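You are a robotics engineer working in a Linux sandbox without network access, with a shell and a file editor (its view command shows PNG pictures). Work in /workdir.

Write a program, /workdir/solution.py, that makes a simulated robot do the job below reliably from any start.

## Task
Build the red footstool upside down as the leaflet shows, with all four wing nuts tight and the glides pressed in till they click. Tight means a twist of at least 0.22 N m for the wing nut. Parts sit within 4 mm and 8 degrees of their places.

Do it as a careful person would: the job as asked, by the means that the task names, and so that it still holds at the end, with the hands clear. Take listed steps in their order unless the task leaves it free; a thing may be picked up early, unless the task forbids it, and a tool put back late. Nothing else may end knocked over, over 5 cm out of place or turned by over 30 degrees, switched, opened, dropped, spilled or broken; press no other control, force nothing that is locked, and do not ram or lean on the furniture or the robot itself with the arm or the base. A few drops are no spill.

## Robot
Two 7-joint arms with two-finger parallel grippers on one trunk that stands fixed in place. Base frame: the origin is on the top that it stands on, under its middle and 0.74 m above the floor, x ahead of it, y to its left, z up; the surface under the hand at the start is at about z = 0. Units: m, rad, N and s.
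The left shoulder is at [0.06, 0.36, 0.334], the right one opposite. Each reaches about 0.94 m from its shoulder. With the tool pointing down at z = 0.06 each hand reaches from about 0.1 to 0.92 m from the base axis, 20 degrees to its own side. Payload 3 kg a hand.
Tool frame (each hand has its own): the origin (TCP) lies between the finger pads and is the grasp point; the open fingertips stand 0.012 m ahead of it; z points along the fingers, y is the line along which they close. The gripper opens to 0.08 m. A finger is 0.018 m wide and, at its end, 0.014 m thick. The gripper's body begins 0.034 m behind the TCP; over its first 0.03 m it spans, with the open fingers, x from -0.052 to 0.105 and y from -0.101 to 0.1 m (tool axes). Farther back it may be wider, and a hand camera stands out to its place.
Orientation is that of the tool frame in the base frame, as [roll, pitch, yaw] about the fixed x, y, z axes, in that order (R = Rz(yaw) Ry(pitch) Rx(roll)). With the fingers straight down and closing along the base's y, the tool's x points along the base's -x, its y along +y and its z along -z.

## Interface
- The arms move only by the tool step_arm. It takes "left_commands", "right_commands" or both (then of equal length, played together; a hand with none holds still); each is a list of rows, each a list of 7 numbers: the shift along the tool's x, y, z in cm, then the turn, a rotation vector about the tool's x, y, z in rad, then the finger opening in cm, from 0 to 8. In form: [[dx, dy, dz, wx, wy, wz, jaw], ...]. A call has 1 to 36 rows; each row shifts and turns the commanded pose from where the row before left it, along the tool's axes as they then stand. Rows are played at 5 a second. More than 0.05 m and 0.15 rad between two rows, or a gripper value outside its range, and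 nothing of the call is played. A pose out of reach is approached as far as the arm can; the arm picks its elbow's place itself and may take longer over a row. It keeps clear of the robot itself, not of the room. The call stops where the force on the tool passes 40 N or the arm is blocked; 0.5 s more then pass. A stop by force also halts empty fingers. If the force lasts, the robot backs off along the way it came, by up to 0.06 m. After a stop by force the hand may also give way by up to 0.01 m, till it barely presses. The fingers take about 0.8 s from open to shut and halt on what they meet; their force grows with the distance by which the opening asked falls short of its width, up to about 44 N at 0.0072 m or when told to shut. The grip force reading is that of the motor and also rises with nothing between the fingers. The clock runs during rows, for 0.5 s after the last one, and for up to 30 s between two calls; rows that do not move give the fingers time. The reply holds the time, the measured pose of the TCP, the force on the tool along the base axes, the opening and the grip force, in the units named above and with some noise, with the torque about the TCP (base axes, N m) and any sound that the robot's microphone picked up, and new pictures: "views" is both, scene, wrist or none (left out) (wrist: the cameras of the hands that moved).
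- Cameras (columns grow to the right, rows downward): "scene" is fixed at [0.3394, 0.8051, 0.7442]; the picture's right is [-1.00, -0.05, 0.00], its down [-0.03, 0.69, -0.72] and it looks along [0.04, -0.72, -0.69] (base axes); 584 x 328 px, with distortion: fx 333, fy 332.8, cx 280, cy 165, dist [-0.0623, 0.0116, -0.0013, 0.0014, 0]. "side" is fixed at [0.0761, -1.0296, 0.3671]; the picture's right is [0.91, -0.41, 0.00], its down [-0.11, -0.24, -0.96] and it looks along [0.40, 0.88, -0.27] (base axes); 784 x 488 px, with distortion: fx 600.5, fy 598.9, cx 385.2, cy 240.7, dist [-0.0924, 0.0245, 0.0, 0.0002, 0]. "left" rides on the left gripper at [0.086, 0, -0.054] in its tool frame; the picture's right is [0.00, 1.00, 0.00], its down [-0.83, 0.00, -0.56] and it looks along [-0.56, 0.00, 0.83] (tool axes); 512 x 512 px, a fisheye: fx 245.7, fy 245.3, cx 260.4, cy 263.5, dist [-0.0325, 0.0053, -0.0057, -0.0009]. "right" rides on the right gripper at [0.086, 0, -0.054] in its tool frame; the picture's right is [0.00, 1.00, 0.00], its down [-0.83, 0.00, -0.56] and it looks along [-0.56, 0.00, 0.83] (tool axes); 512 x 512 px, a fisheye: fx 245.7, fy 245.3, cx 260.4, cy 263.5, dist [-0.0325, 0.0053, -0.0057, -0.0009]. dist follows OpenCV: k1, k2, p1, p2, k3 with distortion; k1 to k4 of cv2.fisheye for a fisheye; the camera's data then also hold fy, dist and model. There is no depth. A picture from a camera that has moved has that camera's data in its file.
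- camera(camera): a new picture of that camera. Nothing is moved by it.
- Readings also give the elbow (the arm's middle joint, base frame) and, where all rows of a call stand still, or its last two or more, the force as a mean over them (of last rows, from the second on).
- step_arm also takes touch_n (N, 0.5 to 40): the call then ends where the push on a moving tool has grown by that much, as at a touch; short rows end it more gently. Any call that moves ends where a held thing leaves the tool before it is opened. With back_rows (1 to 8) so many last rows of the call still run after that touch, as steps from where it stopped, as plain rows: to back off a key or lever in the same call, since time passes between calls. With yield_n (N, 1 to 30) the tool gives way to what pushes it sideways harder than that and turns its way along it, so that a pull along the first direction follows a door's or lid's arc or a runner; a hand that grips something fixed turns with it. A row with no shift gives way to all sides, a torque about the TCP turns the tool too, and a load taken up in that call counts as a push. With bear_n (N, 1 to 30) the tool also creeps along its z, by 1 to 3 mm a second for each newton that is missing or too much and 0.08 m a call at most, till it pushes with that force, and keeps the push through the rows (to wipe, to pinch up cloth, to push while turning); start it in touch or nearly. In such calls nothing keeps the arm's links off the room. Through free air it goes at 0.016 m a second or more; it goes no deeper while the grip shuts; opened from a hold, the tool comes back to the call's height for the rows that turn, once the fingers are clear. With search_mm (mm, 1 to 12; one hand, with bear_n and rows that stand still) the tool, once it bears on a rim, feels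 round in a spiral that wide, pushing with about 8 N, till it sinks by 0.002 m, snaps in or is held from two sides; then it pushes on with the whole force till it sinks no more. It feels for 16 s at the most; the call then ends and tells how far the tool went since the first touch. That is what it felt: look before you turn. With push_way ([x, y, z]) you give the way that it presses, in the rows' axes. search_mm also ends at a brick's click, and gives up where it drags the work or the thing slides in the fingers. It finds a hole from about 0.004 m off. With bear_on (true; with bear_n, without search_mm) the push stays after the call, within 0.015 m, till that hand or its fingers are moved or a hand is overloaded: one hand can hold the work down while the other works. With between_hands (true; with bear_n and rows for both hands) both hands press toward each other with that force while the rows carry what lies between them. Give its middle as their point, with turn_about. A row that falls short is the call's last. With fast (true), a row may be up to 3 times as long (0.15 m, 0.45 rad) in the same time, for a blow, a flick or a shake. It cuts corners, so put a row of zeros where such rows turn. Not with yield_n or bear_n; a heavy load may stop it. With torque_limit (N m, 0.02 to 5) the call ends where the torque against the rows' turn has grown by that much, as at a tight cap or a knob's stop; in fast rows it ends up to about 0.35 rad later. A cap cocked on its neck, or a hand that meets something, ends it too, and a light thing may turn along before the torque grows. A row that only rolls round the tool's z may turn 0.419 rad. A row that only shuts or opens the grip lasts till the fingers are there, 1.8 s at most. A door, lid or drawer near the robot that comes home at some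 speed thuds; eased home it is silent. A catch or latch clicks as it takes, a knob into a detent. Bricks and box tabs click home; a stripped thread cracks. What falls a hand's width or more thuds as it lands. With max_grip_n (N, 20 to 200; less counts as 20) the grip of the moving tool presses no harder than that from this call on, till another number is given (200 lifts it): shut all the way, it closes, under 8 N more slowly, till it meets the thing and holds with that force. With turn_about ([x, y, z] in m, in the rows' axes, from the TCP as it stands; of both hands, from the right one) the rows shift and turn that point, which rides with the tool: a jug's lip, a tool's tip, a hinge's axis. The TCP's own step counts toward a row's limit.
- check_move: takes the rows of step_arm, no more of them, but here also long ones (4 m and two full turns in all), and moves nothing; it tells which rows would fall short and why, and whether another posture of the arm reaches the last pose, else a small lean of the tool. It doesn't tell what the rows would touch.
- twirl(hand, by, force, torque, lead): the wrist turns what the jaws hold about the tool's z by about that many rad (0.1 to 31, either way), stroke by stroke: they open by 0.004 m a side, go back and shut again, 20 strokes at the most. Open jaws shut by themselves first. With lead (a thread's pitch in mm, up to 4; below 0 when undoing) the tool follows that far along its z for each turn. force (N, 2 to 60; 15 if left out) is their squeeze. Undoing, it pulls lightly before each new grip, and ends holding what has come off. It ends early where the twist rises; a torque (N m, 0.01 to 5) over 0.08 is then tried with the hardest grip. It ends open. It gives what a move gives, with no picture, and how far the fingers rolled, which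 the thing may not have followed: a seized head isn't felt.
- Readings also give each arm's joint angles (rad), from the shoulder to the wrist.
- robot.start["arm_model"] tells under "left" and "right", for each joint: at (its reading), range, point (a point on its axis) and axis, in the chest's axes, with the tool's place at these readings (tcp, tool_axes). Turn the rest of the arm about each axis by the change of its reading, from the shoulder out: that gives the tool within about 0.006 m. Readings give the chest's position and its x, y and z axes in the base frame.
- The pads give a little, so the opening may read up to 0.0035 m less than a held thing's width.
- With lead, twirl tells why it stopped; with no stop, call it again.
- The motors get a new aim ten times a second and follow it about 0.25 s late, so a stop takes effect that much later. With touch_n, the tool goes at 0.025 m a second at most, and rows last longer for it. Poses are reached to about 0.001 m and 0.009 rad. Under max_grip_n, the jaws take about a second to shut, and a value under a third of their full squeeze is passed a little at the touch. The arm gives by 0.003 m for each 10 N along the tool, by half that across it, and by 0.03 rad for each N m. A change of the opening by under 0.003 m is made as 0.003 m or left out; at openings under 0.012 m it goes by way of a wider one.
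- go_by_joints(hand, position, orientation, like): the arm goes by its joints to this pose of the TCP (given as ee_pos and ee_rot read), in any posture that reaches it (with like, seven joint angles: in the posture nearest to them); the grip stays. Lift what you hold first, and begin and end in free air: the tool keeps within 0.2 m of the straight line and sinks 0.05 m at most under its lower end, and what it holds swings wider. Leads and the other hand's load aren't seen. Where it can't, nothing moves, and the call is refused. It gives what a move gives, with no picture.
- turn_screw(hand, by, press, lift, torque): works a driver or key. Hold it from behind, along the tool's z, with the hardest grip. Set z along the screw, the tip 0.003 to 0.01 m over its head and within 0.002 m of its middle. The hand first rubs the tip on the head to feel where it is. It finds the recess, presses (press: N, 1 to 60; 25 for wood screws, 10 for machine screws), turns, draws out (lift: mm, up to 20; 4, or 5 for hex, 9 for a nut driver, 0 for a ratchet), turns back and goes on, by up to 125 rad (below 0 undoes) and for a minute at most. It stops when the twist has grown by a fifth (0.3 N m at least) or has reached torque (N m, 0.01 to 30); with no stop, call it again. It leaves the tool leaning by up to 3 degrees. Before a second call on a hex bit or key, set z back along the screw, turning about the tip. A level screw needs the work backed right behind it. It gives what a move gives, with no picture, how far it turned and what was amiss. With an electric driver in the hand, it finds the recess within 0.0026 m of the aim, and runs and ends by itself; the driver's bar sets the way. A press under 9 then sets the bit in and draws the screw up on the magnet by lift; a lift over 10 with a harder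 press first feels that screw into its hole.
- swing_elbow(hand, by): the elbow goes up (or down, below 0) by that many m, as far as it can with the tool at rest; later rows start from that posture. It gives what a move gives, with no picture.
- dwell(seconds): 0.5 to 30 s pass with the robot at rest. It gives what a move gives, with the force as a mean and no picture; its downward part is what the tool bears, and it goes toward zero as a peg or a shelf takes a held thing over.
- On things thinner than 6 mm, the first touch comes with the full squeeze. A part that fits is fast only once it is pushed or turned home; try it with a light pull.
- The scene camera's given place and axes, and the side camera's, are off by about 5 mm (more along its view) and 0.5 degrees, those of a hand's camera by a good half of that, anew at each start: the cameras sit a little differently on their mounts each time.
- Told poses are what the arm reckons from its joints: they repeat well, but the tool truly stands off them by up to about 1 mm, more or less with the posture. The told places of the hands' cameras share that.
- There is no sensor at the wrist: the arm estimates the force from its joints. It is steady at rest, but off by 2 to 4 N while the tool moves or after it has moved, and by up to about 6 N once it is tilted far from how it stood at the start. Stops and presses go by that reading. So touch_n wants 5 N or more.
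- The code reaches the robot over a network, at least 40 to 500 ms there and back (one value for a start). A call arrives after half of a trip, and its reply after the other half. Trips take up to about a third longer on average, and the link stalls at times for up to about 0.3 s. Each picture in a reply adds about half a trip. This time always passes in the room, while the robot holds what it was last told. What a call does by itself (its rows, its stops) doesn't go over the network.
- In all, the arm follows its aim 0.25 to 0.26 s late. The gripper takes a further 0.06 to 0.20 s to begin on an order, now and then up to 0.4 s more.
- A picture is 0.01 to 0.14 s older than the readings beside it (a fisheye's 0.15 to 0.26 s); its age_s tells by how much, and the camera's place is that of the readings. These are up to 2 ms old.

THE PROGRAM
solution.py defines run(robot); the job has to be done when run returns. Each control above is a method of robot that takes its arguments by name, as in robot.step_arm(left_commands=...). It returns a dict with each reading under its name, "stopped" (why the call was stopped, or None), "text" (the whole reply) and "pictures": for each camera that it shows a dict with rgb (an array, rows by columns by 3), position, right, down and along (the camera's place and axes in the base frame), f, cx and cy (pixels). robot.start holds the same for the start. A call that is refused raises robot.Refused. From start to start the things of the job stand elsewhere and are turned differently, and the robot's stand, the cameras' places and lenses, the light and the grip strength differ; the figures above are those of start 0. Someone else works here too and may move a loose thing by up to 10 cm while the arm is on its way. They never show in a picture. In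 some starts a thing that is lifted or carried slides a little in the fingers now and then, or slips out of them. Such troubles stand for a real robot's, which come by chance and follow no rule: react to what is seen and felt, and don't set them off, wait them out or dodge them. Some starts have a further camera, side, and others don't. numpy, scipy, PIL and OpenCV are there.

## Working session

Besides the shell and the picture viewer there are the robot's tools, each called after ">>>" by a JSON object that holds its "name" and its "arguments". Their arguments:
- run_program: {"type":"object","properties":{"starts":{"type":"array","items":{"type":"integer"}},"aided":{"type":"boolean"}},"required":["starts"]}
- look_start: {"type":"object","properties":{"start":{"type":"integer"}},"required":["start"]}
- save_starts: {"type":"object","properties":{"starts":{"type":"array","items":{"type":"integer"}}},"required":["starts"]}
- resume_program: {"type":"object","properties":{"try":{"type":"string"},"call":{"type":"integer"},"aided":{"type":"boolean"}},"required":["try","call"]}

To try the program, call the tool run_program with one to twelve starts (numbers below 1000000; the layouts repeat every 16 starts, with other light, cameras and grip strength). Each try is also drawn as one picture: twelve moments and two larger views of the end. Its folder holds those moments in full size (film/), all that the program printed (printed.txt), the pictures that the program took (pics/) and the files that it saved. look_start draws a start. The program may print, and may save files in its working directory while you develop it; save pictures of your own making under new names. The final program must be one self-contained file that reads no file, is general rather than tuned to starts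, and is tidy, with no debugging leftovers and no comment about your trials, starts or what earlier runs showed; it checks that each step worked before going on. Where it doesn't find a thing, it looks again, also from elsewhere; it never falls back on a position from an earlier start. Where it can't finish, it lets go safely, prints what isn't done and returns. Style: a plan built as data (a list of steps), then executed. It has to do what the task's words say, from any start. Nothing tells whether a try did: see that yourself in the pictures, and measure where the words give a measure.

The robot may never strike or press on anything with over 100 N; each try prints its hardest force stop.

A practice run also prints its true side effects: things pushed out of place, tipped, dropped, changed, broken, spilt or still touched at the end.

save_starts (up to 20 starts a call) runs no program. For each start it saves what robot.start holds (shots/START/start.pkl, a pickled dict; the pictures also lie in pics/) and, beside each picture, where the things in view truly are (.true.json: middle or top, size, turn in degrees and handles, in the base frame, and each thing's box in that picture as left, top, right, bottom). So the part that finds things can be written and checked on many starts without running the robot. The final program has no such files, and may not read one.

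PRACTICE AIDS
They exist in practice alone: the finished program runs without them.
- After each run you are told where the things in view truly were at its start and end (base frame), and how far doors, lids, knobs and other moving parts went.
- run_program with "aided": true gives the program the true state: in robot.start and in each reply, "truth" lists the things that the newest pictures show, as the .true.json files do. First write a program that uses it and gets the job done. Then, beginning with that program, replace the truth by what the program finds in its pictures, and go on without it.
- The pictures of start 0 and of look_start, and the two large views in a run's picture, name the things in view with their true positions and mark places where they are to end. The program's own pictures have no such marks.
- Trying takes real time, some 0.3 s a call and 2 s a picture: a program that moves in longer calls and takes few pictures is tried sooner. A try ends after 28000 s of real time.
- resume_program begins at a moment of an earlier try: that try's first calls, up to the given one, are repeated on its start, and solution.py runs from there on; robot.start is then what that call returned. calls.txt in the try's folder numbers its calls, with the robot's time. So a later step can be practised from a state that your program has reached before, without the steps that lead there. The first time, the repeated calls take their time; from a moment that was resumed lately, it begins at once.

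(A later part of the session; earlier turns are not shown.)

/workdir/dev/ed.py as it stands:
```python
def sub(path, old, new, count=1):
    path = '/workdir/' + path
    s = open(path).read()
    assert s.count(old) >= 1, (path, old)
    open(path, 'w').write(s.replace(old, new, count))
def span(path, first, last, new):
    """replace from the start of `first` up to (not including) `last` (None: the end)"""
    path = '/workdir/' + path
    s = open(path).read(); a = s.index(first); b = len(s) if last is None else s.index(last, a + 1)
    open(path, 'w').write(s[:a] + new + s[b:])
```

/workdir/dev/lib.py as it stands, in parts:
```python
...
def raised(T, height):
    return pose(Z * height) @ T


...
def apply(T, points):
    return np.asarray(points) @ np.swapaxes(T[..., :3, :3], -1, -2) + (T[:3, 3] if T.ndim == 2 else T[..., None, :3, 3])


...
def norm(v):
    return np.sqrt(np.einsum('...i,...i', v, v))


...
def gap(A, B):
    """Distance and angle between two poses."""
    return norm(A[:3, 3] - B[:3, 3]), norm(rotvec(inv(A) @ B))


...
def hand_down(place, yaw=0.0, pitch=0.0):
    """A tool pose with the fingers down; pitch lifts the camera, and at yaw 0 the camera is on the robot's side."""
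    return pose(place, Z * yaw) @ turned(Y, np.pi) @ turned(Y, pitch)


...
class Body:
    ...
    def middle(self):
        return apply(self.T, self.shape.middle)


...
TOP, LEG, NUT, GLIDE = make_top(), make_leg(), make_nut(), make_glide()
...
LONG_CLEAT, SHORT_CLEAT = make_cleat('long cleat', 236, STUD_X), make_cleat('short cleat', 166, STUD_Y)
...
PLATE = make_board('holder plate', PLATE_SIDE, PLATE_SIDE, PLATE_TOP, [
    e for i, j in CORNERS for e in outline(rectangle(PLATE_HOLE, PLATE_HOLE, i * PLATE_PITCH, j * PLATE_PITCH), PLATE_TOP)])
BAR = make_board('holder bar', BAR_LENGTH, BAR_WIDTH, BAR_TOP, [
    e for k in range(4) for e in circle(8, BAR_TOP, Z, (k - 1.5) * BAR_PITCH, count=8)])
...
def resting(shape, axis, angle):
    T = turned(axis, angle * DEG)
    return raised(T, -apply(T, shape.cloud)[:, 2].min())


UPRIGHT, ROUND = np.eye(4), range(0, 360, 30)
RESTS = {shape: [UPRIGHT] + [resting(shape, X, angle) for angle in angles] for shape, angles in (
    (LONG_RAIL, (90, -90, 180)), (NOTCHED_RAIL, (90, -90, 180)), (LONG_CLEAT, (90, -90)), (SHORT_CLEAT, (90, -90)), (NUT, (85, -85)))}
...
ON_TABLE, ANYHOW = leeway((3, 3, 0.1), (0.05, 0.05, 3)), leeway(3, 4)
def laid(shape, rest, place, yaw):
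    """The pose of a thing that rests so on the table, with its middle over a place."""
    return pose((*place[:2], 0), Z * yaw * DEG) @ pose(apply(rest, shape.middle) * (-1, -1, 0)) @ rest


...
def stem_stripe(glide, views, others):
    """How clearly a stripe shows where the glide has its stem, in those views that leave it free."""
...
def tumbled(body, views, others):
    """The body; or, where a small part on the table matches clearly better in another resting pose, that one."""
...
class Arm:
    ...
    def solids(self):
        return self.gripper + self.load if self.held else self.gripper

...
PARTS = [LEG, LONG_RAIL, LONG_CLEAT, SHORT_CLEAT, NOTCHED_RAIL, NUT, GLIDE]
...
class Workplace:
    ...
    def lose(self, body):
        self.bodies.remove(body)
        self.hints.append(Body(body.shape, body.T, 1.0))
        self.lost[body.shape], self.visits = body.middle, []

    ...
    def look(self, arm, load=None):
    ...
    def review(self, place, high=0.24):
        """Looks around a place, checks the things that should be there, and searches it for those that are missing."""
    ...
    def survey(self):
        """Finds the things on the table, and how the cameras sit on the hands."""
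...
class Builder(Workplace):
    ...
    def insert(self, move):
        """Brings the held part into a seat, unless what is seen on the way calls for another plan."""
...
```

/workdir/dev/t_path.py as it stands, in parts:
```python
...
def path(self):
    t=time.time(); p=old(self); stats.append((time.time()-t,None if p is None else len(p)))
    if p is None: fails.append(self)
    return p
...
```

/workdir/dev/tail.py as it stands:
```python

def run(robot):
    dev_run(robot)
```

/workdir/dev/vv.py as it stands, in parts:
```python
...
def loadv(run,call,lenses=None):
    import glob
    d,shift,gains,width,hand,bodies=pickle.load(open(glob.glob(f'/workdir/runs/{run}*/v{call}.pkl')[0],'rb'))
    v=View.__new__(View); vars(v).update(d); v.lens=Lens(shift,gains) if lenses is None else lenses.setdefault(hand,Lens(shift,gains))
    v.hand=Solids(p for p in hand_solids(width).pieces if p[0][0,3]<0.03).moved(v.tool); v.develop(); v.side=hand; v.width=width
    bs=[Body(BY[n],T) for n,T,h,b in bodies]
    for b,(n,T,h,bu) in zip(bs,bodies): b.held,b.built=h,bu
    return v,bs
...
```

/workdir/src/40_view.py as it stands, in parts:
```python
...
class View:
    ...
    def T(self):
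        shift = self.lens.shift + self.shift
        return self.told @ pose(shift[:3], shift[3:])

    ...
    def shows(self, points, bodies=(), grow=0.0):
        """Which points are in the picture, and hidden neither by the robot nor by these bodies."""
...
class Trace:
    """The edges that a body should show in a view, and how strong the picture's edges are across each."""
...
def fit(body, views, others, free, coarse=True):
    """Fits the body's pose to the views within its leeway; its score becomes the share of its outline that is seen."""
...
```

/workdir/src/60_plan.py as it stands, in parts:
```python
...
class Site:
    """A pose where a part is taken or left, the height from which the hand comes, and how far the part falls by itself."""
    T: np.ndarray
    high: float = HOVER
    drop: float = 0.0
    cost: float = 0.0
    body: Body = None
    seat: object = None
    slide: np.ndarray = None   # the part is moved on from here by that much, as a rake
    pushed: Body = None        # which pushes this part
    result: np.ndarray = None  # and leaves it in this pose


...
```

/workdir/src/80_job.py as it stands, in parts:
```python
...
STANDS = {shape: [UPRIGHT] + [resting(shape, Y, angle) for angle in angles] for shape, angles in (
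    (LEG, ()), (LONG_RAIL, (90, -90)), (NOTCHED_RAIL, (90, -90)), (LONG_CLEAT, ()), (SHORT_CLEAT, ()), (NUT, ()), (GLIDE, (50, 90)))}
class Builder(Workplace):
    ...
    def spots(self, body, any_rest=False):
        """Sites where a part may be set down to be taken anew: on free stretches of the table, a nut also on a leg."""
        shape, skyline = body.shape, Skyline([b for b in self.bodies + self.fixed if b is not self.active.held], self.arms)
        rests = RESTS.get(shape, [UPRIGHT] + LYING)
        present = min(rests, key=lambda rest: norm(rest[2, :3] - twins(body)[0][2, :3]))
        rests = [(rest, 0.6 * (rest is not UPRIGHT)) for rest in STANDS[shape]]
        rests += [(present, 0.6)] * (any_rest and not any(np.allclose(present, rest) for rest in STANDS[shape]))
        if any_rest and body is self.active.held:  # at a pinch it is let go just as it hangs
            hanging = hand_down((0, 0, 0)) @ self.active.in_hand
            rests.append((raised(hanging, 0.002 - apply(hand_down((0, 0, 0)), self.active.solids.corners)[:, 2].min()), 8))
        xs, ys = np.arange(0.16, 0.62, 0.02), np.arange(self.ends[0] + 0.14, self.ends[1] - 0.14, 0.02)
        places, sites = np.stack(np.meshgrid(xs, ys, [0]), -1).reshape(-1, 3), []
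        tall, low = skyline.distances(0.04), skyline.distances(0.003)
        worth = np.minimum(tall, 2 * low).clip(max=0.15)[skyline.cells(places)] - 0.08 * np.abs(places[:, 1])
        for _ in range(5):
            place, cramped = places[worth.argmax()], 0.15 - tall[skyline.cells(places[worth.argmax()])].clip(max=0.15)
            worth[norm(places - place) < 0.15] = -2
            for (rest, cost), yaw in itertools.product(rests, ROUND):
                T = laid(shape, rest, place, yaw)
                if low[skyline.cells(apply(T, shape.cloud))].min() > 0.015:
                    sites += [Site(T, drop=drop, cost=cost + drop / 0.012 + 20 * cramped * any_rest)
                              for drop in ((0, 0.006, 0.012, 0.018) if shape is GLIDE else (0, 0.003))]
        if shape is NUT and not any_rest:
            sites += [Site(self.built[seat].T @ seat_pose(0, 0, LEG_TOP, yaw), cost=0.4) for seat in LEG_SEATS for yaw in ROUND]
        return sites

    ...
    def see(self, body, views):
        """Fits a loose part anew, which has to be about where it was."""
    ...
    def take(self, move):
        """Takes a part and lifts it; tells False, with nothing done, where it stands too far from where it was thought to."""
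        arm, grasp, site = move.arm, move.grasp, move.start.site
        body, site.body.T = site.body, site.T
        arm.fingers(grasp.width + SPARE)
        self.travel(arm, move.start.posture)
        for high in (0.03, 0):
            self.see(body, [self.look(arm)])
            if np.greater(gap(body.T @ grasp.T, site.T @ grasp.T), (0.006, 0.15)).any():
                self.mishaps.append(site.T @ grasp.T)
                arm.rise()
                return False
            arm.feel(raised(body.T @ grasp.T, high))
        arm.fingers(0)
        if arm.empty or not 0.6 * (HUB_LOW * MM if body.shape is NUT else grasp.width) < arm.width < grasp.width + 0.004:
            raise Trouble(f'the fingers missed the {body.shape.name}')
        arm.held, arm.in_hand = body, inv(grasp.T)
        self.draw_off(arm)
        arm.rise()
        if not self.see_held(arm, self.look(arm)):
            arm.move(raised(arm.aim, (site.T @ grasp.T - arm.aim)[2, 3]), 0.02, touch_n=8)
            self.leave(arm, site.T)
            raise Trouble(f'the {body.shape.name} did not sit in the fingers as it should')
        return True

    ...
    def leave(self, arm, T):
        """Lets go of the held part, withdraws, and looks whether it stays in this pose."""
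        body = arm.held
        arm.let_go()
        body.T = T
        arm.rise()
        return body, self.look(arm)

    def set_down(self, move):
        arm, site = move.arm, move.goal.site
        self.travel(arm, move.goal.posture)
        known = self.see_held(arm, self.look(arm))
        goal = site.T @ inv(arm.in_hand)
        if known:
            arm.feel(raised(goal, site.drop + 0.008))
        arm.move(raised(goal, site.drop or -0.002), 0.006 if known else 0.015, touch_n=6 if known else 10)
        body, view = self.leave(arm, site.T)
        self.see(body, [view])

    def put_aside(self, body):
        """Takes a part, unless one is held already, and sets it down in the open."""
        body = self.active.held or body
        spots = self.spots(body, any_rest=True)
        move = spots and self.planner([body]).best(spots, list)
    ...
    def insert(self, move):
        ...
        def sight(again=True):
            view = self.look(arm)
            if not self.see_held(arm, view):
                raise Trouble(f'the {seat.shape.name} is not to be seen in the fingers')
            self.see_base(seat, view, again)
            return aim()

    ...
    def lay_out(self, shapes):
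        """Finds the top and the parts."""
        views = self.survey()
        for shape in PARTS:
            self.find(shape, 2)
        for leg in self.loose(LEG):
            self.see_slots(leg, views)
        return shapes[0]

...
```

View /workdir/pics/tmp.png

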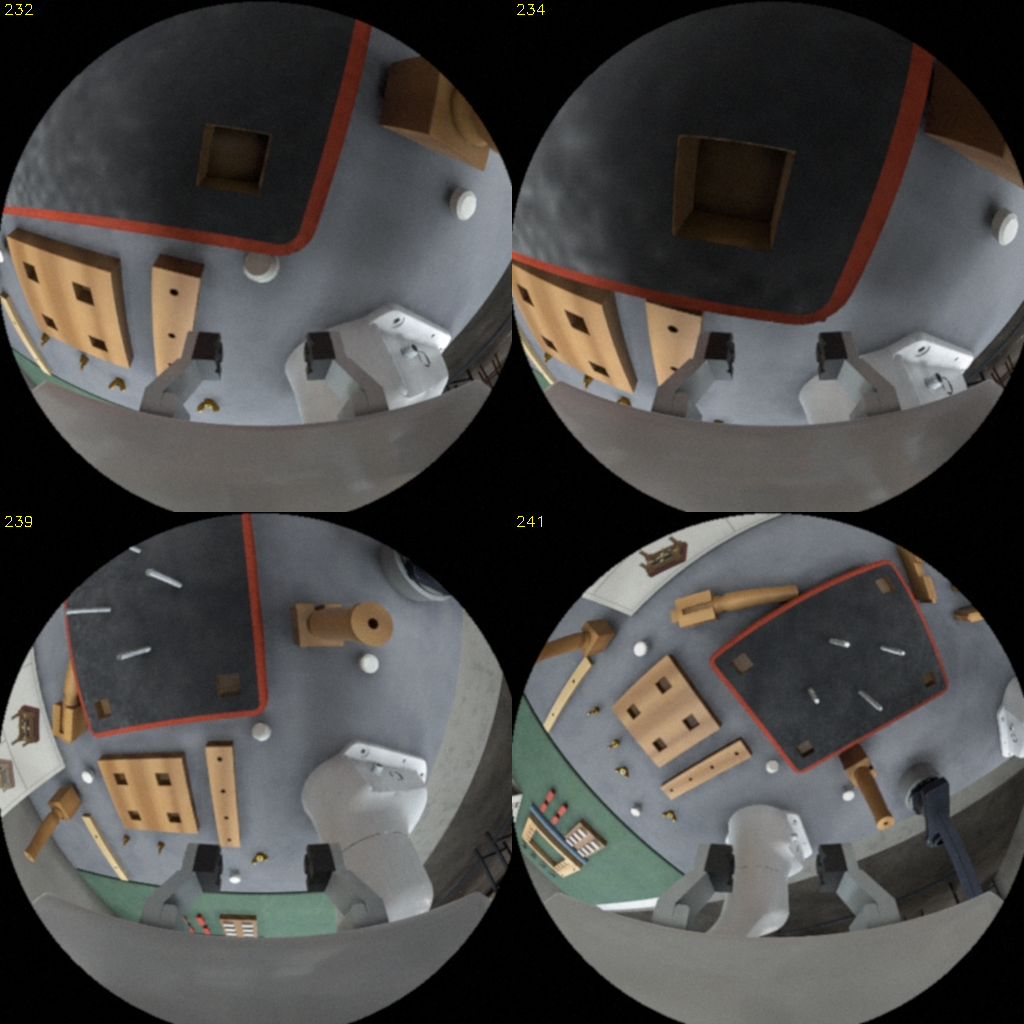

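```bash
cd /workdir; cat src/45_find.py | sed -n 1,301p
```

```text
# ---------------------------------------------------------------- finding things

class Hull:
    """For each cell of a region, how well it has a colour in all the views that show it."""

    def __init__(self, views, colour, known, region, pitch=0.003, strict=1.2):
        self.low, self.pitch = np.array(region[0]), pitch
        blocks = np.ceil((np.array(region[1]) - self.low) / pitch / 4).astype(int)
        masks, depths = [self.verdicts(v, colour, pitch) for v in views], [v.depths(known) for v in views]

        def poll(cells, judge, leave):
            votes = np.zeros((len(cells), 2))
            for view, mask, depth in zip(views, masks, depths):
                alive = np.flatnonzero(votes[:, 1] < leave)
                points = self.low + cells[alive] * pitch
                pixels, far = view.project(points), norm(points - view.T[:3, 3])
                column, row = (pixels // 4).astype(int).clip(0, len(depth) - 1).T
                votes[alive] += (far < depth[row, column] + 0.008)[:, None] * judge(view, mask, pixels, far)
            return votes[:, 0] * (votes[:, 1] < leave), votes[:, 1]

        def nearby(view, mask, pixels, far):
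            away = cv2.distanceTransform(np.uint8(mask[..., 1] > 0.5), cv2.DIST_L2, 3)
            near = view.read(pixels, away) * far < 3.2 * pitch * view.focus[0]
            return np.stack([near, ~near], 1)

        cells = np.indices(blocks).reshape(3, -1).T * 4
        cells = cells[poll(cells + 1.5, nearby, 1.5)[0] >= min(2, len(views))]
        cells = (cells[:, None] + np.indices((4, 4, 4)).reshape(3, -1).T).reshape(-1, 3)
        hits, misses = poll(cells, lambda view, mask, pixels, far: view.read(pixels, mask), 2.5 / strict)
        value = np.exp(-strict * misses) * ramp(hits, 0.6 if len(views) > 1 else 0, min(1.8, len(views)))
        self.grid = np.zeros(blocks * 4 + 2, np.uint8)
        self.grid[tuple(cells.T + 1)] = value * 255
        self.points = self.low + cells[value > 0.3] * pitch
        for body in known:
            self.clear(body)

    @staticmethod
    def verdicts(view, colour, pitch):
        """How far each pixel speaks for the colour and how far against it; glare speaks for nothing."""
        like, light = np.maximum(likeness(colour, view.tones), view.blank * (colour == 'white')), view.tones[..., 0]
        if colour == 'white' and pitch < 0.005:
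            like *= ramp(light * 100 / cv2.medianBlur(np.uint8((light * 100).clip(1, 255)), 61), 1.08, 1.2)
        glare = view.blank if colour == 'white' else ramp(light, 1.25, 1.4) * (colour != 'red')
        return np.float32(np.stack([like, (1 - like) * (1 - glare)], -1))

    def cells(self, points):
        cells = ((points - self.low) / self.pitch + 1.5).astype(np.int32)
        return tuple(cells[..., k].clip(0, self.grid.shape[k] - 1) for k in range(3))

    def clear(self, body, margin=0.003):
        near = np.flatnonzero(norm(self.points - body.middle) < body.shape.radius + margin)
        near = near[body.shape.solids.distance(apply(inv(body.T), self.points[near])) < margin]
        self.grid[self.cells(self.points[near])] = 0
        self.points = np.delete(self.points, near, 0)

    def match(self, turns, places, points):
        return self.grid[self.cells(np.einsum('nij,mj->nmi', turns, points, optimize=True) + places[:, None])].mean(1) / 255

    def propose(self, shape, probes, rests, rng, count=40000):
        """Poses at which the shape fills the hull best, one for each place; rests None allows any turn and height."""
        inside, outside = (p - shape.middle for p in probes)
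        if rests is None:
            points, turns = self.points, Rotation.random(count, rng).as_matrix()
        else:
            points, rest = self.points, np.array(rests)[rng.integers(len(rests), size=count)]
            turns = (spin(rng.uniform(0, 2 * np.pi, count)) @ rest)[:, :3, :3]
            heights = rest[:, 2, :3] @ shape.middle + rest[:, 2, 3]
            levels = np.unique((heights + turns[:, 2] @ inside[0]).round(3))
            points = points[np.abs(points[:, 2:] - levels).min(1) < 1.5 * self.pitch]
        if not len(points):
            return []
        places = points[rng.integers(len(points), size=count)] - turns @ inside[0]
        loose = np.ones(6) if rests is None else np.array([1, 1, 0, 0, 0, 1])
        if rests is not None:
            places[:, 2] = heights
        keep = np.argsort(0.5 * self.match(turns, places, outside[:8]) - self.match(turns, places, inside[:12]))[:2500]
        turns, places = turns[keep], places[keep]
        for spread in (0.006, 0.004, 0.003, 0.002, 0.001, 0):
            worth = self.match(turns, places, inside) - 0.7 * self.match(turns, places, outside)
            order, best = np.argsort(-worth), []
            while len(order) and len(best) < 10:
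                near = norm(places[order] - places[order[0]]) < 0.02
                best.append(order[near][:4 if spread else 1])
                order = order[~near]
            best = np.concatenate(best)
            steps = rng.normal(size=(len(best), 30, 6)) * loose * spread * (np.arange(30) > 0)[:, None]
            turns, places, worth = turns[best], places[best], worth[best]
            if spread:
                turns = Rotation.from_rotvec(steps[..., 3:].reshape(-1, 3) / shape.radius).as_matrix() @ np.repeat(turns, 30, 0)
                places = (places[:, None] + steps[..., :3]).reshape(-1, 3)
        return [pose(place, rotvec(turn)) @ pose(-shape.middle) for turn, place in zip(turns[worth > 0.25], places[worth > 0.25])]


def spread_out(points, count):
    """So many of the points, the first near their middle and each next as far from the others as can be."""
    chosen, far = [], -norm(points - points.mean(0))
    for k in range(count):
        chosen.append(points[far.argmax()])
        far = np.minimum(far if k else np.inf, norm(points - chosen[-1]))
    return np.array(chosen)


def probes_of(shape):
    """Points that have the shape's colour, and points next to them that have not."""
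    if shape is TOP:
        return [spread_out(np.array([e.point for e in outline(rectangle(x, y), FELT)]), 50) for x, y in ((283, 213), (255, 184))]
    if shape is LEAFLET:
        rims = [np.array([e.point for e in outline(rectangle(240 + d, 420 + d, 120), 0) if e.point[0] < 0.2]) for d in (-16, 30)]
        return [spread_out(apply(turned(Y, -60 * DEG), rim), 50) for rim in rims]
    if shape is GLIDE:
        return [np.concatenate([ring(count) * r + Z * z for count, r, z in rings]) * MM
                for rings in (((1, 0, 16), (6, 9, 19), (6, 9, 12), (5, 5, 20), (5, 6, 12)), ((12, 17, 16), (6, 9, 30), (6, 9, 2)))]
    inside, outside = shape.cloud - shape.normals * 0.0017, shape.cloud + shape.normals * 0.006
    return spread_out(inside[shape.solids.distance(inside) < -0.001], 50), spread_out(outside[shape.solids.distance(outside) > 0.005], 80)


def resting(shape, axis, angle):
    T = turned(axis, angle * DEG)
    return raised(T, -apply(T, shape.cloud)[:, 2].min())


UPRIGHT, ROUND = np.eye(4), range(0, 360, 30)
RESTS = {shape: [UPRIGHT] + [resting(shape, X, angle) for angle in angles] for shape, angles in (
    (LONG_RAIL, (90, -90, 180)), (NOTCHED_RAIL, (90, -90, 180)), (LONG_CLEAT, (90, -90)), (SHORT_CLEAT, (90, -90)), (NUT, (85, -85)))}
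RESTS[GLIDE] = [UPRIGHT] + [resting(GLIDE, Y, angle) for angle in (50, 90, 180)]
STOCK = {TOP: 1, LEAFLET: 1, PLATE: 1, LEG: 4, LONG_RAIL: 2, BAR: 1, LONG_CLEAT: 1, SHORT_CLEAT: 1, NOTCHED_RAIL: 2, NUT: 4, GLIDE: 4}
PROBES = {shape: probes_of(shape) for shape in STOCK}
ON_TABLE, ANYHOW = leeway((3, 3, 0.1), (0.05, 0.05, 3)), leeway(3, 4)


def laid(shape, rest, place, yaw):
    """The pose of a thing that rests so on the table, with its middle over a place."""
    return pose((*place[:2], 0), Z * yaw * DEG) @ pose(apply(rest, shape.middle) * (-1, -1, 0)) @ rest


def on_table(body):
    """Whether the body lies on the table in one of its usual resting poses."""
    level = twins(body)[0][2]
    return any(np.abs((level - rest[2]) * (1, 1, 1, 10)).max() < 0.012 for rest in RESTS.get(body.shape, [UPRIGHT]))


def twins(body):
    """The poses that show the body just as it is."""
    if body.shape is GLIDE:
        level = body.T @ turned(Z, np.arctan2(-body.T[2, 1], -body.T[2, 0]))
        return [level @ turned(Z, a * DEG) for a in range(0, 360, 15)]
    if body.shape in (LONG_CLEAT, SHORT_CLEAT):
        return sorted([body.T, body.T @ at(z=CLEAT_TOP) @ turned(X, np.pi)], key=lambda T: -T[2, 2])
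    return [body.T]


def overlap(a, b):
    """The share of one body's surface that lies well inside the other."""
    if norm(a.middle - b.middle) > a.shape.radius + b.shape.radius:
        return 0.0
    if a.shape is b.shape is GLIDE and norm(a.middle - b.middle) < 0.014:
        return 1.0
    return max((q.shape.solids.distance(apply(inv(q.T) @ p.T, (p.shape.cloud - 0.002 * p.shape.normals)[::5])) < 0).mean()
               for p, q in ((a, b), (b, a)))


def slot_shades(leg, views, others):
    """For each side of a leg's block, how much darker its middle is than its flanks, and how well that is seen."""
    shades, weights = np.zeros((2, 4))
    points = np.array([(BLOCK / 2 + 0.7, y, z) for y in (0, -12, 12) for z in np.linspace(SLOT_FOOT + 8, BLOCK_TOP - 5, 8)]) * MM
    for k, view in itertools.product(range(4), views):
        T = leg.T @ turned(Z, k * np.pi / 2)
        spots = apply(T, points)
        facing = unit(view.T[:3, 3] - spots[4]) @ T[:3, 0]
        if facing > 0.15:
            seen = view.shows(spots, [b for b in others if b is not leg] + [leg], -3e-4).reshape(3, -1).all(0)
            light = np.log(view.read(view.project(spots))[:, 0] + 0.05).reshape(3, -1)[:, seen]
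            weight = facing * 0.3 / norm(view.T[:3, 3] - spots[4]) / 8
            shades[k] += weight * (light[1:].min(0) - light[0]).clip(-0.2, 0.5).sum()
            weights[k] += weight * seen.sum()
    return shades / np.maximum(weights, 1e-6), weights


def turn_to_slots(leg, views, others, bias=0.0):
    """Turns a leg's model so that its slots lie where the dark stripes are, with a bias to stay; tells how sure that is."""
    shades, weights = slot_shades(leg, views, others)
    evidence = (shades - 0.1).clip(-0.1, 0.1) / 0.1 * weights
    pairs = evidence + np.roll(evidence, -1) + (bias, 0, 0, 0)
    leg.T = leg.T @ turned(Z, pairs.argmax() * np.pi / 2)
    return np.diff(np.sort(pairs))[-1]


def stem_stripe(glide, views, others):
    """How clearly a stripe shows where the glide has its stem, in those views that leave it free."""
    stripes = []
    for view in views:
        way = unit(view.T[:3, 3] - glide.T[:3, 3])
        aside = np.cross(glide.T[:3, 2], way)
        points = apply(glide.T, np.outer((2.5, 4, 5.5), Z * MM)) + np.outer((0, -1, 1), unit(aside) * 0.0045)[:, None] + way * 0.005
        if norm(aside) > 0.5 and view.shows(points.reshape(-1, 3), others + [glide]).all():
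            middle, left, right = view.read(view.project(points))
            stripes.append(np.median(((middle - left) * (middle - right)).sum(1).clip(0) ** 0.5 / (middle[:, 0] + 0.25)))
    return np.mean(stripes or 0)


def by_stem(glide, views, others):
    """The glide, or one turned end for end: whichever shows its stem and rests on something."""
    def merit(body):
        points = apply(body.T, GLIDE.cloud[::3])
        borne = any(b.shape.solids.distance(apply(inv(b.T), points)).min() < 0.005 for b in others if b.shape is not GLIDE)
        return stem_stripe(body, views, others) + 0.4 * (abs(points[:, 2].min()) < 0.005 or borne and points[:, 2].min() > 0)

    twin = Body(GLIDE, glide.T @ at(z=STEM_TOP + CAP_TOP + 1) @ turned(X, np.pi), glide.score)
    return twin if merit(twin) > merit(glide) + 0.17 else glide


def tumbled(body, views, others):
    """The body; or, where a small part on the table matches clearly better in another resting pose, that one."""
    shape = body.shape
    if shape not in (NUT, GLIDE) or body.middle[2] > 0.03:
        return body
    trials = [fit(Body(shape, laid(shape, rest, body.middle, yaw)), views, others, leeway((3, 3, 0.1), (0.05, 0.05, 10)))
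              for rest in RESTS[shape] * (body.score < 0.6) for yaw in ((0,) if shape is GLIDE and abs(rest[2, 2]) > 0.99 else ROUND)]
    best = max([body] + trials, key=lambda b: b.score + 0.12 * (b is body))
    if shape is GLIDE:  # on its rim it is half in shade and shows little outline, but its stem
        best = by_stem(best, views, others)
        best.score += 0.1 * ramp(stem_stripe(best, views, others), 0.08, 0.2) * (abs(best.T[2, 2]) < 0.9)
    return best


def ends_of(shape):
    return shape.middle + np.outer((-1, 1), X * shape.cloud[:, 0].max())


def slid(body, views, others, free):
    """The body; or, where a long part matches poorly there and well farther along its length, with an end in view, that one."""
    if body.shape not in LONG_PARTS or body.score > 0.65:
        return body
    trials = [fit(Body(body.shape, body.T @ at(x)), views, others, free) for x in (-100, -75, -50, -25, 25, 50, 75, 100)]
    trials = [b for b in trials if any(view.shows(apply(b.T, ends_of(b.shape)), others).any() for view in views)]
    return max([body] + trials, key=lambda b: max(b.score + 0.15, 0.5) if b is body else b.score)


def settle(body, views, others, free):
    """Fits a newly found body, also turned over in the ways that leave its bulk the same."""
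    fit(body, views, others, free)
    if body.shape is LEG:
        turn_to_slots(body, views, others)
        return fit(body, views, others, free, coarse=False)
    if body.shape in (LONG_RAIL, NOTCHED_RAIL) and free is ANYHOW:
        twin = Body(body.shape, body.T @ at(z=RAIL_TOP) @ turned(X, np.pi))
        return max(body, fit(twin, views, others, free, coarse=False), key=lambda b: b.score)
    return by_stem(body, views, others) if body.shape is GLIDE else body


def table_ends(views):
    """The y at which the grey table ends on the right and on the left."""
    ys = np.arange(-0.9, 0.9, 0.01)
    spots = np.stack(np.meshgrid(np.arange(0.05, 0.6, 0.02), ys, [0]), -1).reshape(-1, 3)
    grey, shown = np.zeros((2, len(ys)))
    for view in views:
        seen = view.shows(spots)
        grey += (seen * likeness('grey', view.read(view.project(spots)))).reshape(len(ys), -1).sum(1)
        shown += seen.reshape(len(ys), -1).sum(1)
    beyond = ndimage.median_filter(grey / (shown + 1), 5) < 0.25
    return max(ys[beyond & (ys < -0.4)], default=-0.9), min(ys[beyond & (ys > 0.4)], default=0.9)


def discover(shapes, views, bodies, fixed, region, rng, least):
    """Looks in the views for those things of these shapes that the bodies lack and adds them; gives the doubtful rest."""
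    def lacking(shape):
        return STOCK[shape] - sum(b.shape is shape for b in bodies)

    def candidates(shape, rests):
        poses = hull.propose(shape, PROBES[shape], rests, rng)
        poses = [T for T in poses if all(np.greater(gap(T, R), (0.005, 0.15)).any() for R in tried)][:lacking(shape) + 1]
        tried.extend(poses)
        return [settle(Body(shape, T), views, bodies + fixed, ANYHOW if rests is None else ON_TABLE) for T in poses]

    def admit(body, score):
        if lacking(body.shape) and all(overlap(body, b) < (0.3 if b in fixed else 0.15) for b in bodies + fixed):
            (bodies if body.score > score else doubtful).append(body)
        return body in bodies

    doubtful = []
    for colour in dict.fromkeys(shape.colour for shape in shapes):
        kinds = [shape for shape in shapes if shape.colour == colour and lacking(shape)]
        large = TOP in kinds or LEAFLET in kinds
        hull = kinds and Hull(views, colour, bodies + fixed, region, *((0.005, 0.4) if large else ()))
        for upright, shape in itertools.product((True,) if large else (True, False), kinds):
            tried = []
            for _ in range(STOCK[shape] + 1):
                modes = [[UPRIGHT]] if upright else [[rest] for rest in RESTS.get(shape, [UPRIGHT])] + [None]
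                found = [body for rests in modes * (lacking(shape) > 0) for body in candidates(shape, rests)]
                for body in sorted(found, key=lambda b: -b.score - 0.06 * on_table(b)):
                    if admit(body, least + 0.15 * (upright and not large)):
                        hull.clear(body)
    ranked, doubtful, chances = sorted(doubtful, key=lambda b: -b.score), [], []
    for body in ranked:
        rivals = [b for b in chances if b.shape is body.shape]
        if len(rivals) < 3 * lacking(body.shape) and all(overlap(body, b) < 0.15 for b in bodies + rivals):
            chances.append(body)
            admit(tumbled(body, views, bodies + fixed), least)
    return [b for b in doubtful if lacking(b.shape) and all(overlap(b, other) < 0.15 for other in bodies)]
```

```bash
cd /workdir/dev; cat > /tmp/t1.py <<'E'
import sys; sys.path.insert(0,'/workdir/dev')
from vv import *
lens={}
vs=[loadv('046_start172',c,lens) for c in (237,239,241)]
views=[v for v,b in vs]; bs=vs[0][1]
print([ (b.shape.name, (b.middle*1000).round()) for b in bs if b.shape is GLIDE])
others=[b for b in bs if not (b.shape is GLIDE and norm(b.middle[:2]-(0.194,0.25))<0.02)]
for rest in RESTS[GLIDE][0],RESTS[GLIDE][-1]:
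    b=fit(Body(GLIDE,laid(GLIDE,rest,(0.1943,0.2495),0)),views,others,ON_TABLE)
    print(b.score,b.middle, stem_stripe(b,views,others), [len(Trace(b,v,others,0)) for v in views])
    t=tumbled(b,views,others); print(' tumbled',t.score,t.middle,t.T[2,2])
for c in (232,234):
    v,bs=loadv('046_start172',c)
    g=min((b for b in bs if b.shape is GLIDE),key=lambda b:norm(b.middle[:2]-(0.194,0.25)))
    print(c,len(Trace(g,v,[b for b in bs if b is not g],0)), len(Trace(g,v,[],0)), v.shows(g.middle[None],[b for b in bs if b is not g]))
E
OMP_NUM_THREADS=1 python3 /tmp/t1.py; sed -n 1,285p /workdir/src/40_view.py | grep -n "class Trace" -A125
```

```text
[('glide', array([493., 317.,  11.])), ('glide', array([251., 583.,  11.])), ('glide', array([ 65., 153.,  11.]))]
0.5620654345817888 [0.194 0.249 0.011] 0.0 [66, 65, 66]
 tumbled 0.5620654345817888 [0.194 0.249 0.011] 0.9999999999993038
0.6016828201984644 [0.195 0.253 0.011] 0.0 [54, 53, 54]
 tumbled 0.60168284 [0.195 0.253 0.011] -0.9999999999699696
232 55 65 [ True]
234 0 60 [False]
127:class Trace:
128-    """The edges that a body should show in a view, and how strong the picture's edges are across each."""
129-    STEP = 0.5
130-
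131-    def __init__(self, body, view, others, reach):
132-        self.body, self.view, shape, eye = body, view, body.shape, apply(inv(body.T), view.T[:3, 3])
133-        point, way, out, rim, colour = shape.lines(eye)
134-        across = unit(np.cross(way, eye - point))
135-        across *= np.where((across * out).sum(1) < 0, -1, 1)[:, None]
136-        keep = (norm(np.cross(way, unit(eye - point))) > 0.3) & ~shape.solids.hides(point + across * 3e-4 * rim[:, None], eye, -4e-4)
137-        keep[keep] = view.shows(apply(body.T, point[keep]), [b for b in others if b is not body], 5e-4)
138-        self.local, self.rim, colour = point[keep], rim[keep], colour[keep]
139-        self.points, way, across = apply(body.T, self.local), way[keep] @ body.T[:3, :3].T, across[keep] @ body.T[:3, :3].T
140-        self.pixels, ahead, aside = view.project(self.points + np.stack([0 * way, way, across]) * 1e-4)
141-        along = unit(ahead - self.pixels)
142-        self.normals = along[:, ::-1] * (1, -1)
143-        scale = ((aside - self.pixels) * self.normals).sum(1) / 1e-4
144-        self.normals *= np.sign(scale)[:, None]
145-        self.pull = across * np.abs(scale)[:, None]  # px across the edge for each metre that the point moves
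146-        self.offsets = np.arange(-reach, reach + 0.1, self.STEP)
147-        wide = np.arange(-reach - 2, reach + 2.1, self.STEP)
148-        tones = view.read(self.pixels[:, None, None] + wide[:, None, None] * self.normals[:, None, None]
149-                          + np.array([-1, 0, 1])[:, None] * along[:, None, None]).mean(2)
150-        self.inside, self.outside = tones[:, :-8], tones[:, 8:]
151-        level = tones[:, :, 0].mean(1, keepdims=True) + 0.25
152-        self.strength = norm(tones[:, 5:-3] - tones[:, 3:-5]) / level
153-        for name in set(colour) - {'any'}:
154-            inside, outside = self.inside[colour == name], self.outside[colour == name]
155-            if name == 'dark':
156-                proper = ramp((outside[..., 0] + 0.05) / (inside[..., 0] + 0.05), 1.0, 1.15)
157-            else:
158-                inside, outside = (likeness(shape.colour if name == 'own' else name, t) for t in (inside, outside))
159-                proper = inside * (1 - 0.6 * outside * (name != 'pale'))
160-            self.strength[colour == name] *= 0.15 + 0.85 * proper
161-        self.firm = np.where(colour == 'any', 0.5, 1.0)
162-        self.firm *= 1 - 0.7 * view.read(self.pixels + np.multiply.outer((-1.5, 1.5), self.normals), view.blank).min(0)
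163-
164-    def __len__(self):
165-        return len(self.points)
166-
167-    def by_body(self):
168-        """How the edges move across themselves as the body shifts and turns about its middle, in base axes."""
169-        return np.hstack([self.pull, np.cross(self.points - self.body.middle, self.pull)])
170-
171-    def by_camera(self):
172-        T = self.view.T
173-        return -np.hstack([self.pull @ T[:3, :3], np.cross(self.points - T[:3, 3], self.pull) @ T[:3, :3]])
174-
175-    def peaks(self, width):
176-        """The likeliest edge near each sample: how far off it is, and how clear from 0 to 1."""
177-        s, rows = self.strength, np.arange(len(self))
178-        crest = (s[:, 1:-1] >= s[:, :-2]) & (s[:, 1:-1] > s[:, 2:])
179-        k = (crest * s[:, 1:-1] * np.exp(-0.5 * (self.offsets[1:-1] / width) ** 2)).argmax(1)
180-        a, b, c = (s[rows, k + i] for i in range(3))
181-        found = self.offsets[k + 1] + self.STEP * (0.5 * (a - c) / np.minimum(a - 2 * b + c, -1e-6)).clip(-1, 1)
182-        return found, crest[rows, k] * ramp(b, 0.03, 0.2)
183-
184-
185-def nudge(body, step):
186-    middle = body.middle
187-    body.T = pose(middle + step[:3], step[3:]) @ pose(-middle) @ body.T
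188-
189-
190-def strayed(body, home):
191-    """The step that has led from the pose home to the body's."""
192-    return np.concatenate([body.middle - apply(home, body.shape.middle), rotvec(body.T @ inv(home))])
193-
194-
195-def leeway(shift, turn, axes=np.eye(3)):
196-    """Six steps (columns) by which a pose may be off: mm and degrees, along and about these axes."""
197-    return np.kron(np.eye(2), axes[:3, :3]) * np.concatenate([np.ones(3) * shift * MM, np.ones(3) * turn * DEG])
198-
199-
200-def seek(body, views, others, free):
201-    """Moves the body to where its edges match best within about twice its leeway."""
202-    traces = [t for t in (Trace(body, v, others, 0) for v in views) if len(t)]
203-    if not traces:
204-        return
205-    reach = int(np.clip(2.2 * np.percentile(np.concatenate([norm(t.by_body() @ free) for t in traces]), 90), 3, 40))
206-    traces = [Trace(body, t.view, others, reach) for t in traces]
207-    moves = np.concatenate([t.by_body() @ free for t in traces]) / Trace.STEP
208-    strength = np.tanh(np.concatenate([t.strength for t in traces]) / 0.25)
209-    pick = np.random.default_rng(0).permutation(len(moves))[:300]
210-    moves, strength, rng = np.float32(moves[pick]), strength[pick], np.random.default_rng(1)
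211-    trials, starts = np.vstack([np.zeros(6), rng.normal(size=(1500, 6))]), np.arange(len(pick)) * strength.shape[1]
212-    for spread in (0.4, 0.2, 0.1, 0.05, 0):
213-        blurred = ndimage.gaussian_filter1d(strength, max(1.0, spread * reach * 0.6), axis=1)
214-        blurred[:, [0, -1]] = blurred.mean()
215-        index = (np.float32(trials) @ moves.T + reach / Trace.STEP + 0.5).clip(0, strength.shape[1] - 1).astype(np.int32)
216-        worth = blurred.ravel()[index + starts].mean(1) * (1 - 0.006 * (trials ** 2).sum(1))
217-        best = trials[np.argsort(-worth)[:25]]
218-        trials = np.vstack([best, np.repeat(best, 24, 0) + rng.normal(size=(600, 6)) * spread])
219-    nudge(body, free @ best[0])
220-
221-
222-def equations(trace, width):
223-    """Offsets of the picture's edges from the model's, and the weights that they deserve."""
224-    found, clear = trace.peaks(width)
225-    return found, clear * trace.firm / (1 + (found / (0.4 * width)) ** 2) ** 2
226-
227-
228-def fit(body, views, others, free, coarse=True):
229-    """Fits the body's pose to the views within its leeway; its score becomes the share of its outline that is seen."""
230-    home = body.T
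231-    if coarse:
232-        seek(body, views, others, free)
233-    for width in (2.5, 1.8, 1.3, 1.3):
234-        traces = [t for t in (Trace(body, v, others, 4) for v in views) if len(t)]
235-        if not traces:
236-            body.score = 0.0
237-            return body
238-        views, J = [t.view for t in traces], np.concatenate([t.by_body() for t in traces]) @ free
239-        found, weight = np.hstack([equations(t, width) for t in traces])
240-        nudge(body, free @ np.linalg.solve(J.T * weight @ J + np.eye(6), J.T * weight @ found
241-                                           - np.linalg.solve(free, strayed(body, home))))
242-    found, clear = np.hstack([t.peaks(1.3) for t in traces])
243-    worth = np.concatenate([t.firm ** 2 for t in traces])[:, None] \
244-        * (unit(np.concatenate([t.pull for t in traces])) @ body.T[:3, :3]) ** 2
245-    met, due = np.sqrt(clear) * ramp(np.abs(found), 1.5, 0.7) @ worth, worth.sum(0)
246-    overall = met.sum() / (due.sum() + 3)
247-    body.score = float(overall + ((met + 2 * overall) / (due + 2)).min()) / 2
248-    return body
249-
250-
251-def calibrate(bodies, views, others, widths=(4, 3, 2.5, 2, 1.5, 1.3, 1.3)):
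252-    """Fits bodies that rest on the table and the places of the cameras together."""
```

```bash
cd /workdir; cp -r src src_old_046; cat > /tmp/e.py <<'E'
from ed import *
J='src/80_job.py'
sub(J, '''        rests = [(rest, 0.6 * (rest is not UPRIGHT)) for rest in STANDS[shape]]
        rests += [(present, 0.6)] * (any_rest and not any(np.allclose(present, rest) for rest in STANDS[shape]))
        if any_rest and body is self.active.held:  # at a pinch it is let go just as it hangs
            hanging = hand_down((0, 0, 0)) @ self.active.in_hand
            rests.append((raised(hanging, 0.002 - apply(hand_down((0, 0, 0)), self.active.solids.corners)[:, 2].min()), 8))
''', '''        rests = [(rest, 0.6 * (rest is not UPRIGHT), False) for rest in STANDS[shape]]
        if any_rest and shape in (LONG_CLEAT, SHORT_CLEAT):  # a cleat that stood on its edge is let go atilt, to fall flat
            rests += [(raised(resting(shape, X, angle), 0.016), 2, True) for angle in (56, -56)]
        elif any_rest and not any(np.allclose(present, rest) for rest in STANDS[shape]):
            rests.append((present, 0.6, False))
        if any_rest and body is self.active.held:  # at a pinch it is let go just as it hangs
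            down = hand_down((0, 0, 0))
            rests.append((raised(down @ self.active.in_hand, 0.002 - apply(down, self.active.solids.corners)[:, 2].min()), 8, True))
''')
sub(J, "for (rest, cost), yaw in itertools.product(rests, ROUND):", "for (rest, cost, topples), yaw in itertools.product(rests, ROUND):")
sub(J, "cost=cost + drop / 0.012 + 20 * cramped * any_rest)", "cost=cost + drop / 0.012 + 20 * cramped * any_rest, topples=topples)")
sub(J, '''        body, view = self.leave(arm, site.T)
        self.see(body, [view])
''', '''        body, view = self.leave(arm, site.T)
        if site.topples:
            self.lose(body)
            self.review(body.middle)
        else:
            self.see(body, [view])
''')
sub(J, '''            self.see(body, [self.look(arm)])
            if np.greater(gap(body.T @ grasp.T''', '''            view = self.look(arm)
            if high or len(Trace(body, view, self.things, 0)) > 20:  # from close by, a neighbour may hide it
                self.see(body, [view])
            if np.greater(gap(body.T @ grasp.T''')
sub(J, '''        views = self.survey()
        for shape in PARTS:''', '''        views = self.survey()
        for shape in PARTS + [PLATE, BAR]:''')
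sub('src/60_plan.py', '''    seat: object = None
    slide:''', '''    seat: object = None
    topples: bool = False      # the part does not stay as it is left
    slide:''')
E
cd dev; PYTHONPATH=.:$PYTHONPATH python3 /tmp/e.py; cd ..; grep -n "Site(" src/*.py dev/tail.py | cut -c1-170; ./build.sh dev/tail.py; cat dev/ck.py; grep -n "== saved s[67]" runs/046_start172/log.txt; tail -30 runs/046_start172/log.txt | cut -c1-180
```

```text
src/60_plan.py:155:        self.first = Access(self, [Site(T, cost=0.3 * (1 - b.score), body=b) for b in bodies for T in twins(b)], SPARE)
src/60_plan.py:221:            down, up = Access(self, sites, LET_GO), Access(self, [Site(site.T) for site in sites], SPARE)
src/78_rake.py:63:                yield Site(T, 0.07, 0.004, cost + 150 * max(0, 0.014 - width), slide=slide, pushed=self.part, result=result)
src/80_job.py:50:                    sites += [Site(T, drop=drop, cost=cost + drop / 0.012 + 20 * cramped * any_rest, topples=topples)
src/80_job.py:53:            sites += [Site(self.built[seat].T @ seat_pose(0, 0, LEG_TOP, yaw), cost=0.4) for seat in LEG_SEATS for yaw in ROUND]
src/80_job.py:62:        goals = [Site(self.target(seat) @ turned(Z, a * DEG), seat.high, drop, 10 * drop, seat=seat)
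import sys; sys.path.insert(0,'/workdir/dev')
from dv import *
import glob
SHAPES = {k: v for k, v in vars(lib).items() if isinstance(v, Shape)}
SHAPES.update({f'{k}{i}': s for k, v in list(vars(lib).items()) if k.endswith('_SEATS') for i, s in enumerate(v)})
def ck(run,name):
    class U(pickle.Unpickler):
        def persistent_load(s, k): return None if k == 'robot' else vars(lib)[k[6:]] if k.startswith('class ') else SHAPES[k]
    calls,shop,extra=U(open(glob.glob(f'/workdir/runs/{run}*/{name}.pkl')[0],'rb')).load()
    for a in shop.arms: vars(a).setdefault('trail', []); a.chain=Chain(pickle.load(open('/workdir/shots/0/start.pkl','rb')),a.hand)
    vars(shop).setdefault('wall',max(apply(b.T,b.shape.cloud)[:,0].max() for b in shop.bodies)+0.005)
    return shop
948:== saved s6_1 at call 575, cpu 216 t1204 mem 897
992:== saved s7_1 at call 604, cpu 219 t1271 mem 897
#2089 t3738.0 r step_ar right=7 touch=10.000000010809263 p [ 520.3 -240.    48.1] F [ 0.2 -1.8 -0.3] M [-0.07 -0.45  0.35] w27.6 g0.1  
#2090 t3738.9 r step_ar right=2 views=wrist p [ 520.1 -240.    48.2] F [ 0.3 -1.9 -0.4] M [-0.06 -0.44  0.35] w27.6 g0.1  
  refit short cleat score 0.74 at [ 525.92 -240.06   12.02] yaw 89.9 tilt 90.0 moved [-0.04 -0.01  0.38] [-0.   0.2 -0. ]
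#2091 t3740.8 r step_ar right=6 touch=10.000000027987728 p [ 519.6 -239.6   17.8] F [ 1.4 -2.2  1.7] M [ 0.14 -0.23  0.18] w27.6 g0.1  
#2092 t3742.0 r step_ar right=1 p [ 519.6 -239.6   17.9] F [ 1.7 -2.   2. ] M [ 0.16 -0.23  0.16] w11.5 g32.0  
#2093 t3743.5 r step_ar right=5 p [ 519.2 -240.3   82.8] F [ 0.4 -1.2 -2.6] M [ 0.26 -0.32  0.11] w11.5 g32.5  
#2094 t3744.5 r step_ar right=2 views=wrist p [ 519.5 -240.2   82.8] F [ 0.4 -1.3 -2.7] M [ 0.26 -0.33  0.11] w11.5 g32.4  
  held short cleat score 0.58 at [ 525.31 -240.42   77.21] yaw 89.6 tilt 90.0 moved [ 0.17  0.18 -0.4 ] [0.1  0.87 0.5 ]
#2095 t3748.9 r go_by_j  p [ 419.8 -359.9   83.2] F [ 0.9 -2.1  0.4] M [ 0.11 -0.37  0.2 ] w11.5 g32.1  
#2096 t3749.9 r step_ar right=2 views=wrist p [ 419.9 -359.8   83.3] F [ 1.  -2.1  0.5] M [ 0.1  -0.37  0.2 ] w11.5 g32.3  
  held short cleat score 0.77 at [ 414.12 -360.34   78.01] yaw -89.7 tilt 90.1 moved [-0.66  0.03 -0.3 ] [ 0.02  0.11 -0.51]
#2097 t3752.9 r step_ar right=12 touch=10.00103088761 p [ 420.1 -359.2   25.4] F [-0.6 -1.   0.3] M [ 0.2  -0.49  0.27] w11.5 g32.5  
#2098 t3755.7 r step_ar right=9 touch=6 p [ 419.8 -359.5   17.7] F [-0.9 -2.  -0.3] M [ 0.23 -0.59  0.35] w11.5 g32.1 stopped in row 9 (right hand): TOUCH 
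#2099 t3756.6 r step_ar right=1 p [ 419.8 -359.4   17.6] F [-1.2 -2.3 -0.3] M [ 0.29 -0.63  0.35] w20.5 g0.1  
#2100 t3758.2 r step_ar right=5 p [ 420.1 -359.    82.7] F [-0.8 -1.4  0.4] M [ 0.08 -0.45 -0.03] w20.5 g0.1  
#2101 t3759.2 r step_ar right=2 views=wrist p [ 420.3 -359.4   82.6] F [-0.5 -0.9  0.8] M [ 0.04 -0.45 -0.04] w20.5 g0.0  
  refit short cleat score 0.67 at [ 414.35 -360.53   12.03] yaw -90.0 tilt 90.0 moved [ 0.52 -0.03  0.25] [ 0.   -0.05 -0.  ]
!! TROUBLE the short cleat does not get to its place < run dev_run carry_out action set_in
== saved failed at call 2101, cpu 369 t3759 mem 897
-- review [ 420.3 -359.4   82.6]
#2102 t3762.1 r go_by_j  p [ 420.2 -328.   240.5] F [ 0.6 -0.7 -0.9] M [ 0.06 -0.24  0.21] w20.5 g0.0  
#2103 t3763.1 r step_ar right=2 views=wrist p [ 420.2 -327.8  240.3] F [ 0.6 -0.6 -0.9] M [ 0.05 -0.24  0.21] w20.5 g0.1  
#2104 t3764.4 r go_by_j  p [ 350.7 -239.3  319.8] F [-0.2 -1.6 -0.5] M [ 0.29 -0.43  0.  ] w20.5 g0.1  
#2105 t3765.4 r step_ar right=2 views=wrist p [ 350.6 -239.4  319.3] F [ 0.  -1.9 -0.5] M [ 0.24 -0.39  0.  ] w20.5 g0.1  
#2106 t3768.2 r go_by_j  p [ 392.9 -375.2  240. ] F [-0.2 -0.5  0.6] M [ 0.05 -0.36  0.19] w20.5 g0.0  
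#2107 t3769.2 r step_ar right=2 views=wrist p [ 392.8 -375.1  240.1] F [-0.3 -0.7  0.7] M [ 0.05 -0.37  0.21] w20.5 g0.1  
  refit short cleat score 0.65 at [ 414.66 -359.68   12.04] yaw -90.0 tilt 90.0 moved [-0.85 -0.01  0.31] [-0.    0.04 -0.  ]
  hints []
#2108 t3771.7 r go_by_j  p [ 459.9 -325.2  737.9] F [-1.8 -1.4  1.5] M [-0.01 -0.47  0.09] w20.5 g0.2  
#2109 t3773.9 r go_by_j  p [  61.2 -356.6 1064.2] F [-5.4 -1.9  1.1] M [-0.18 -0.41 -0.47] w20.5 g0.0  
```

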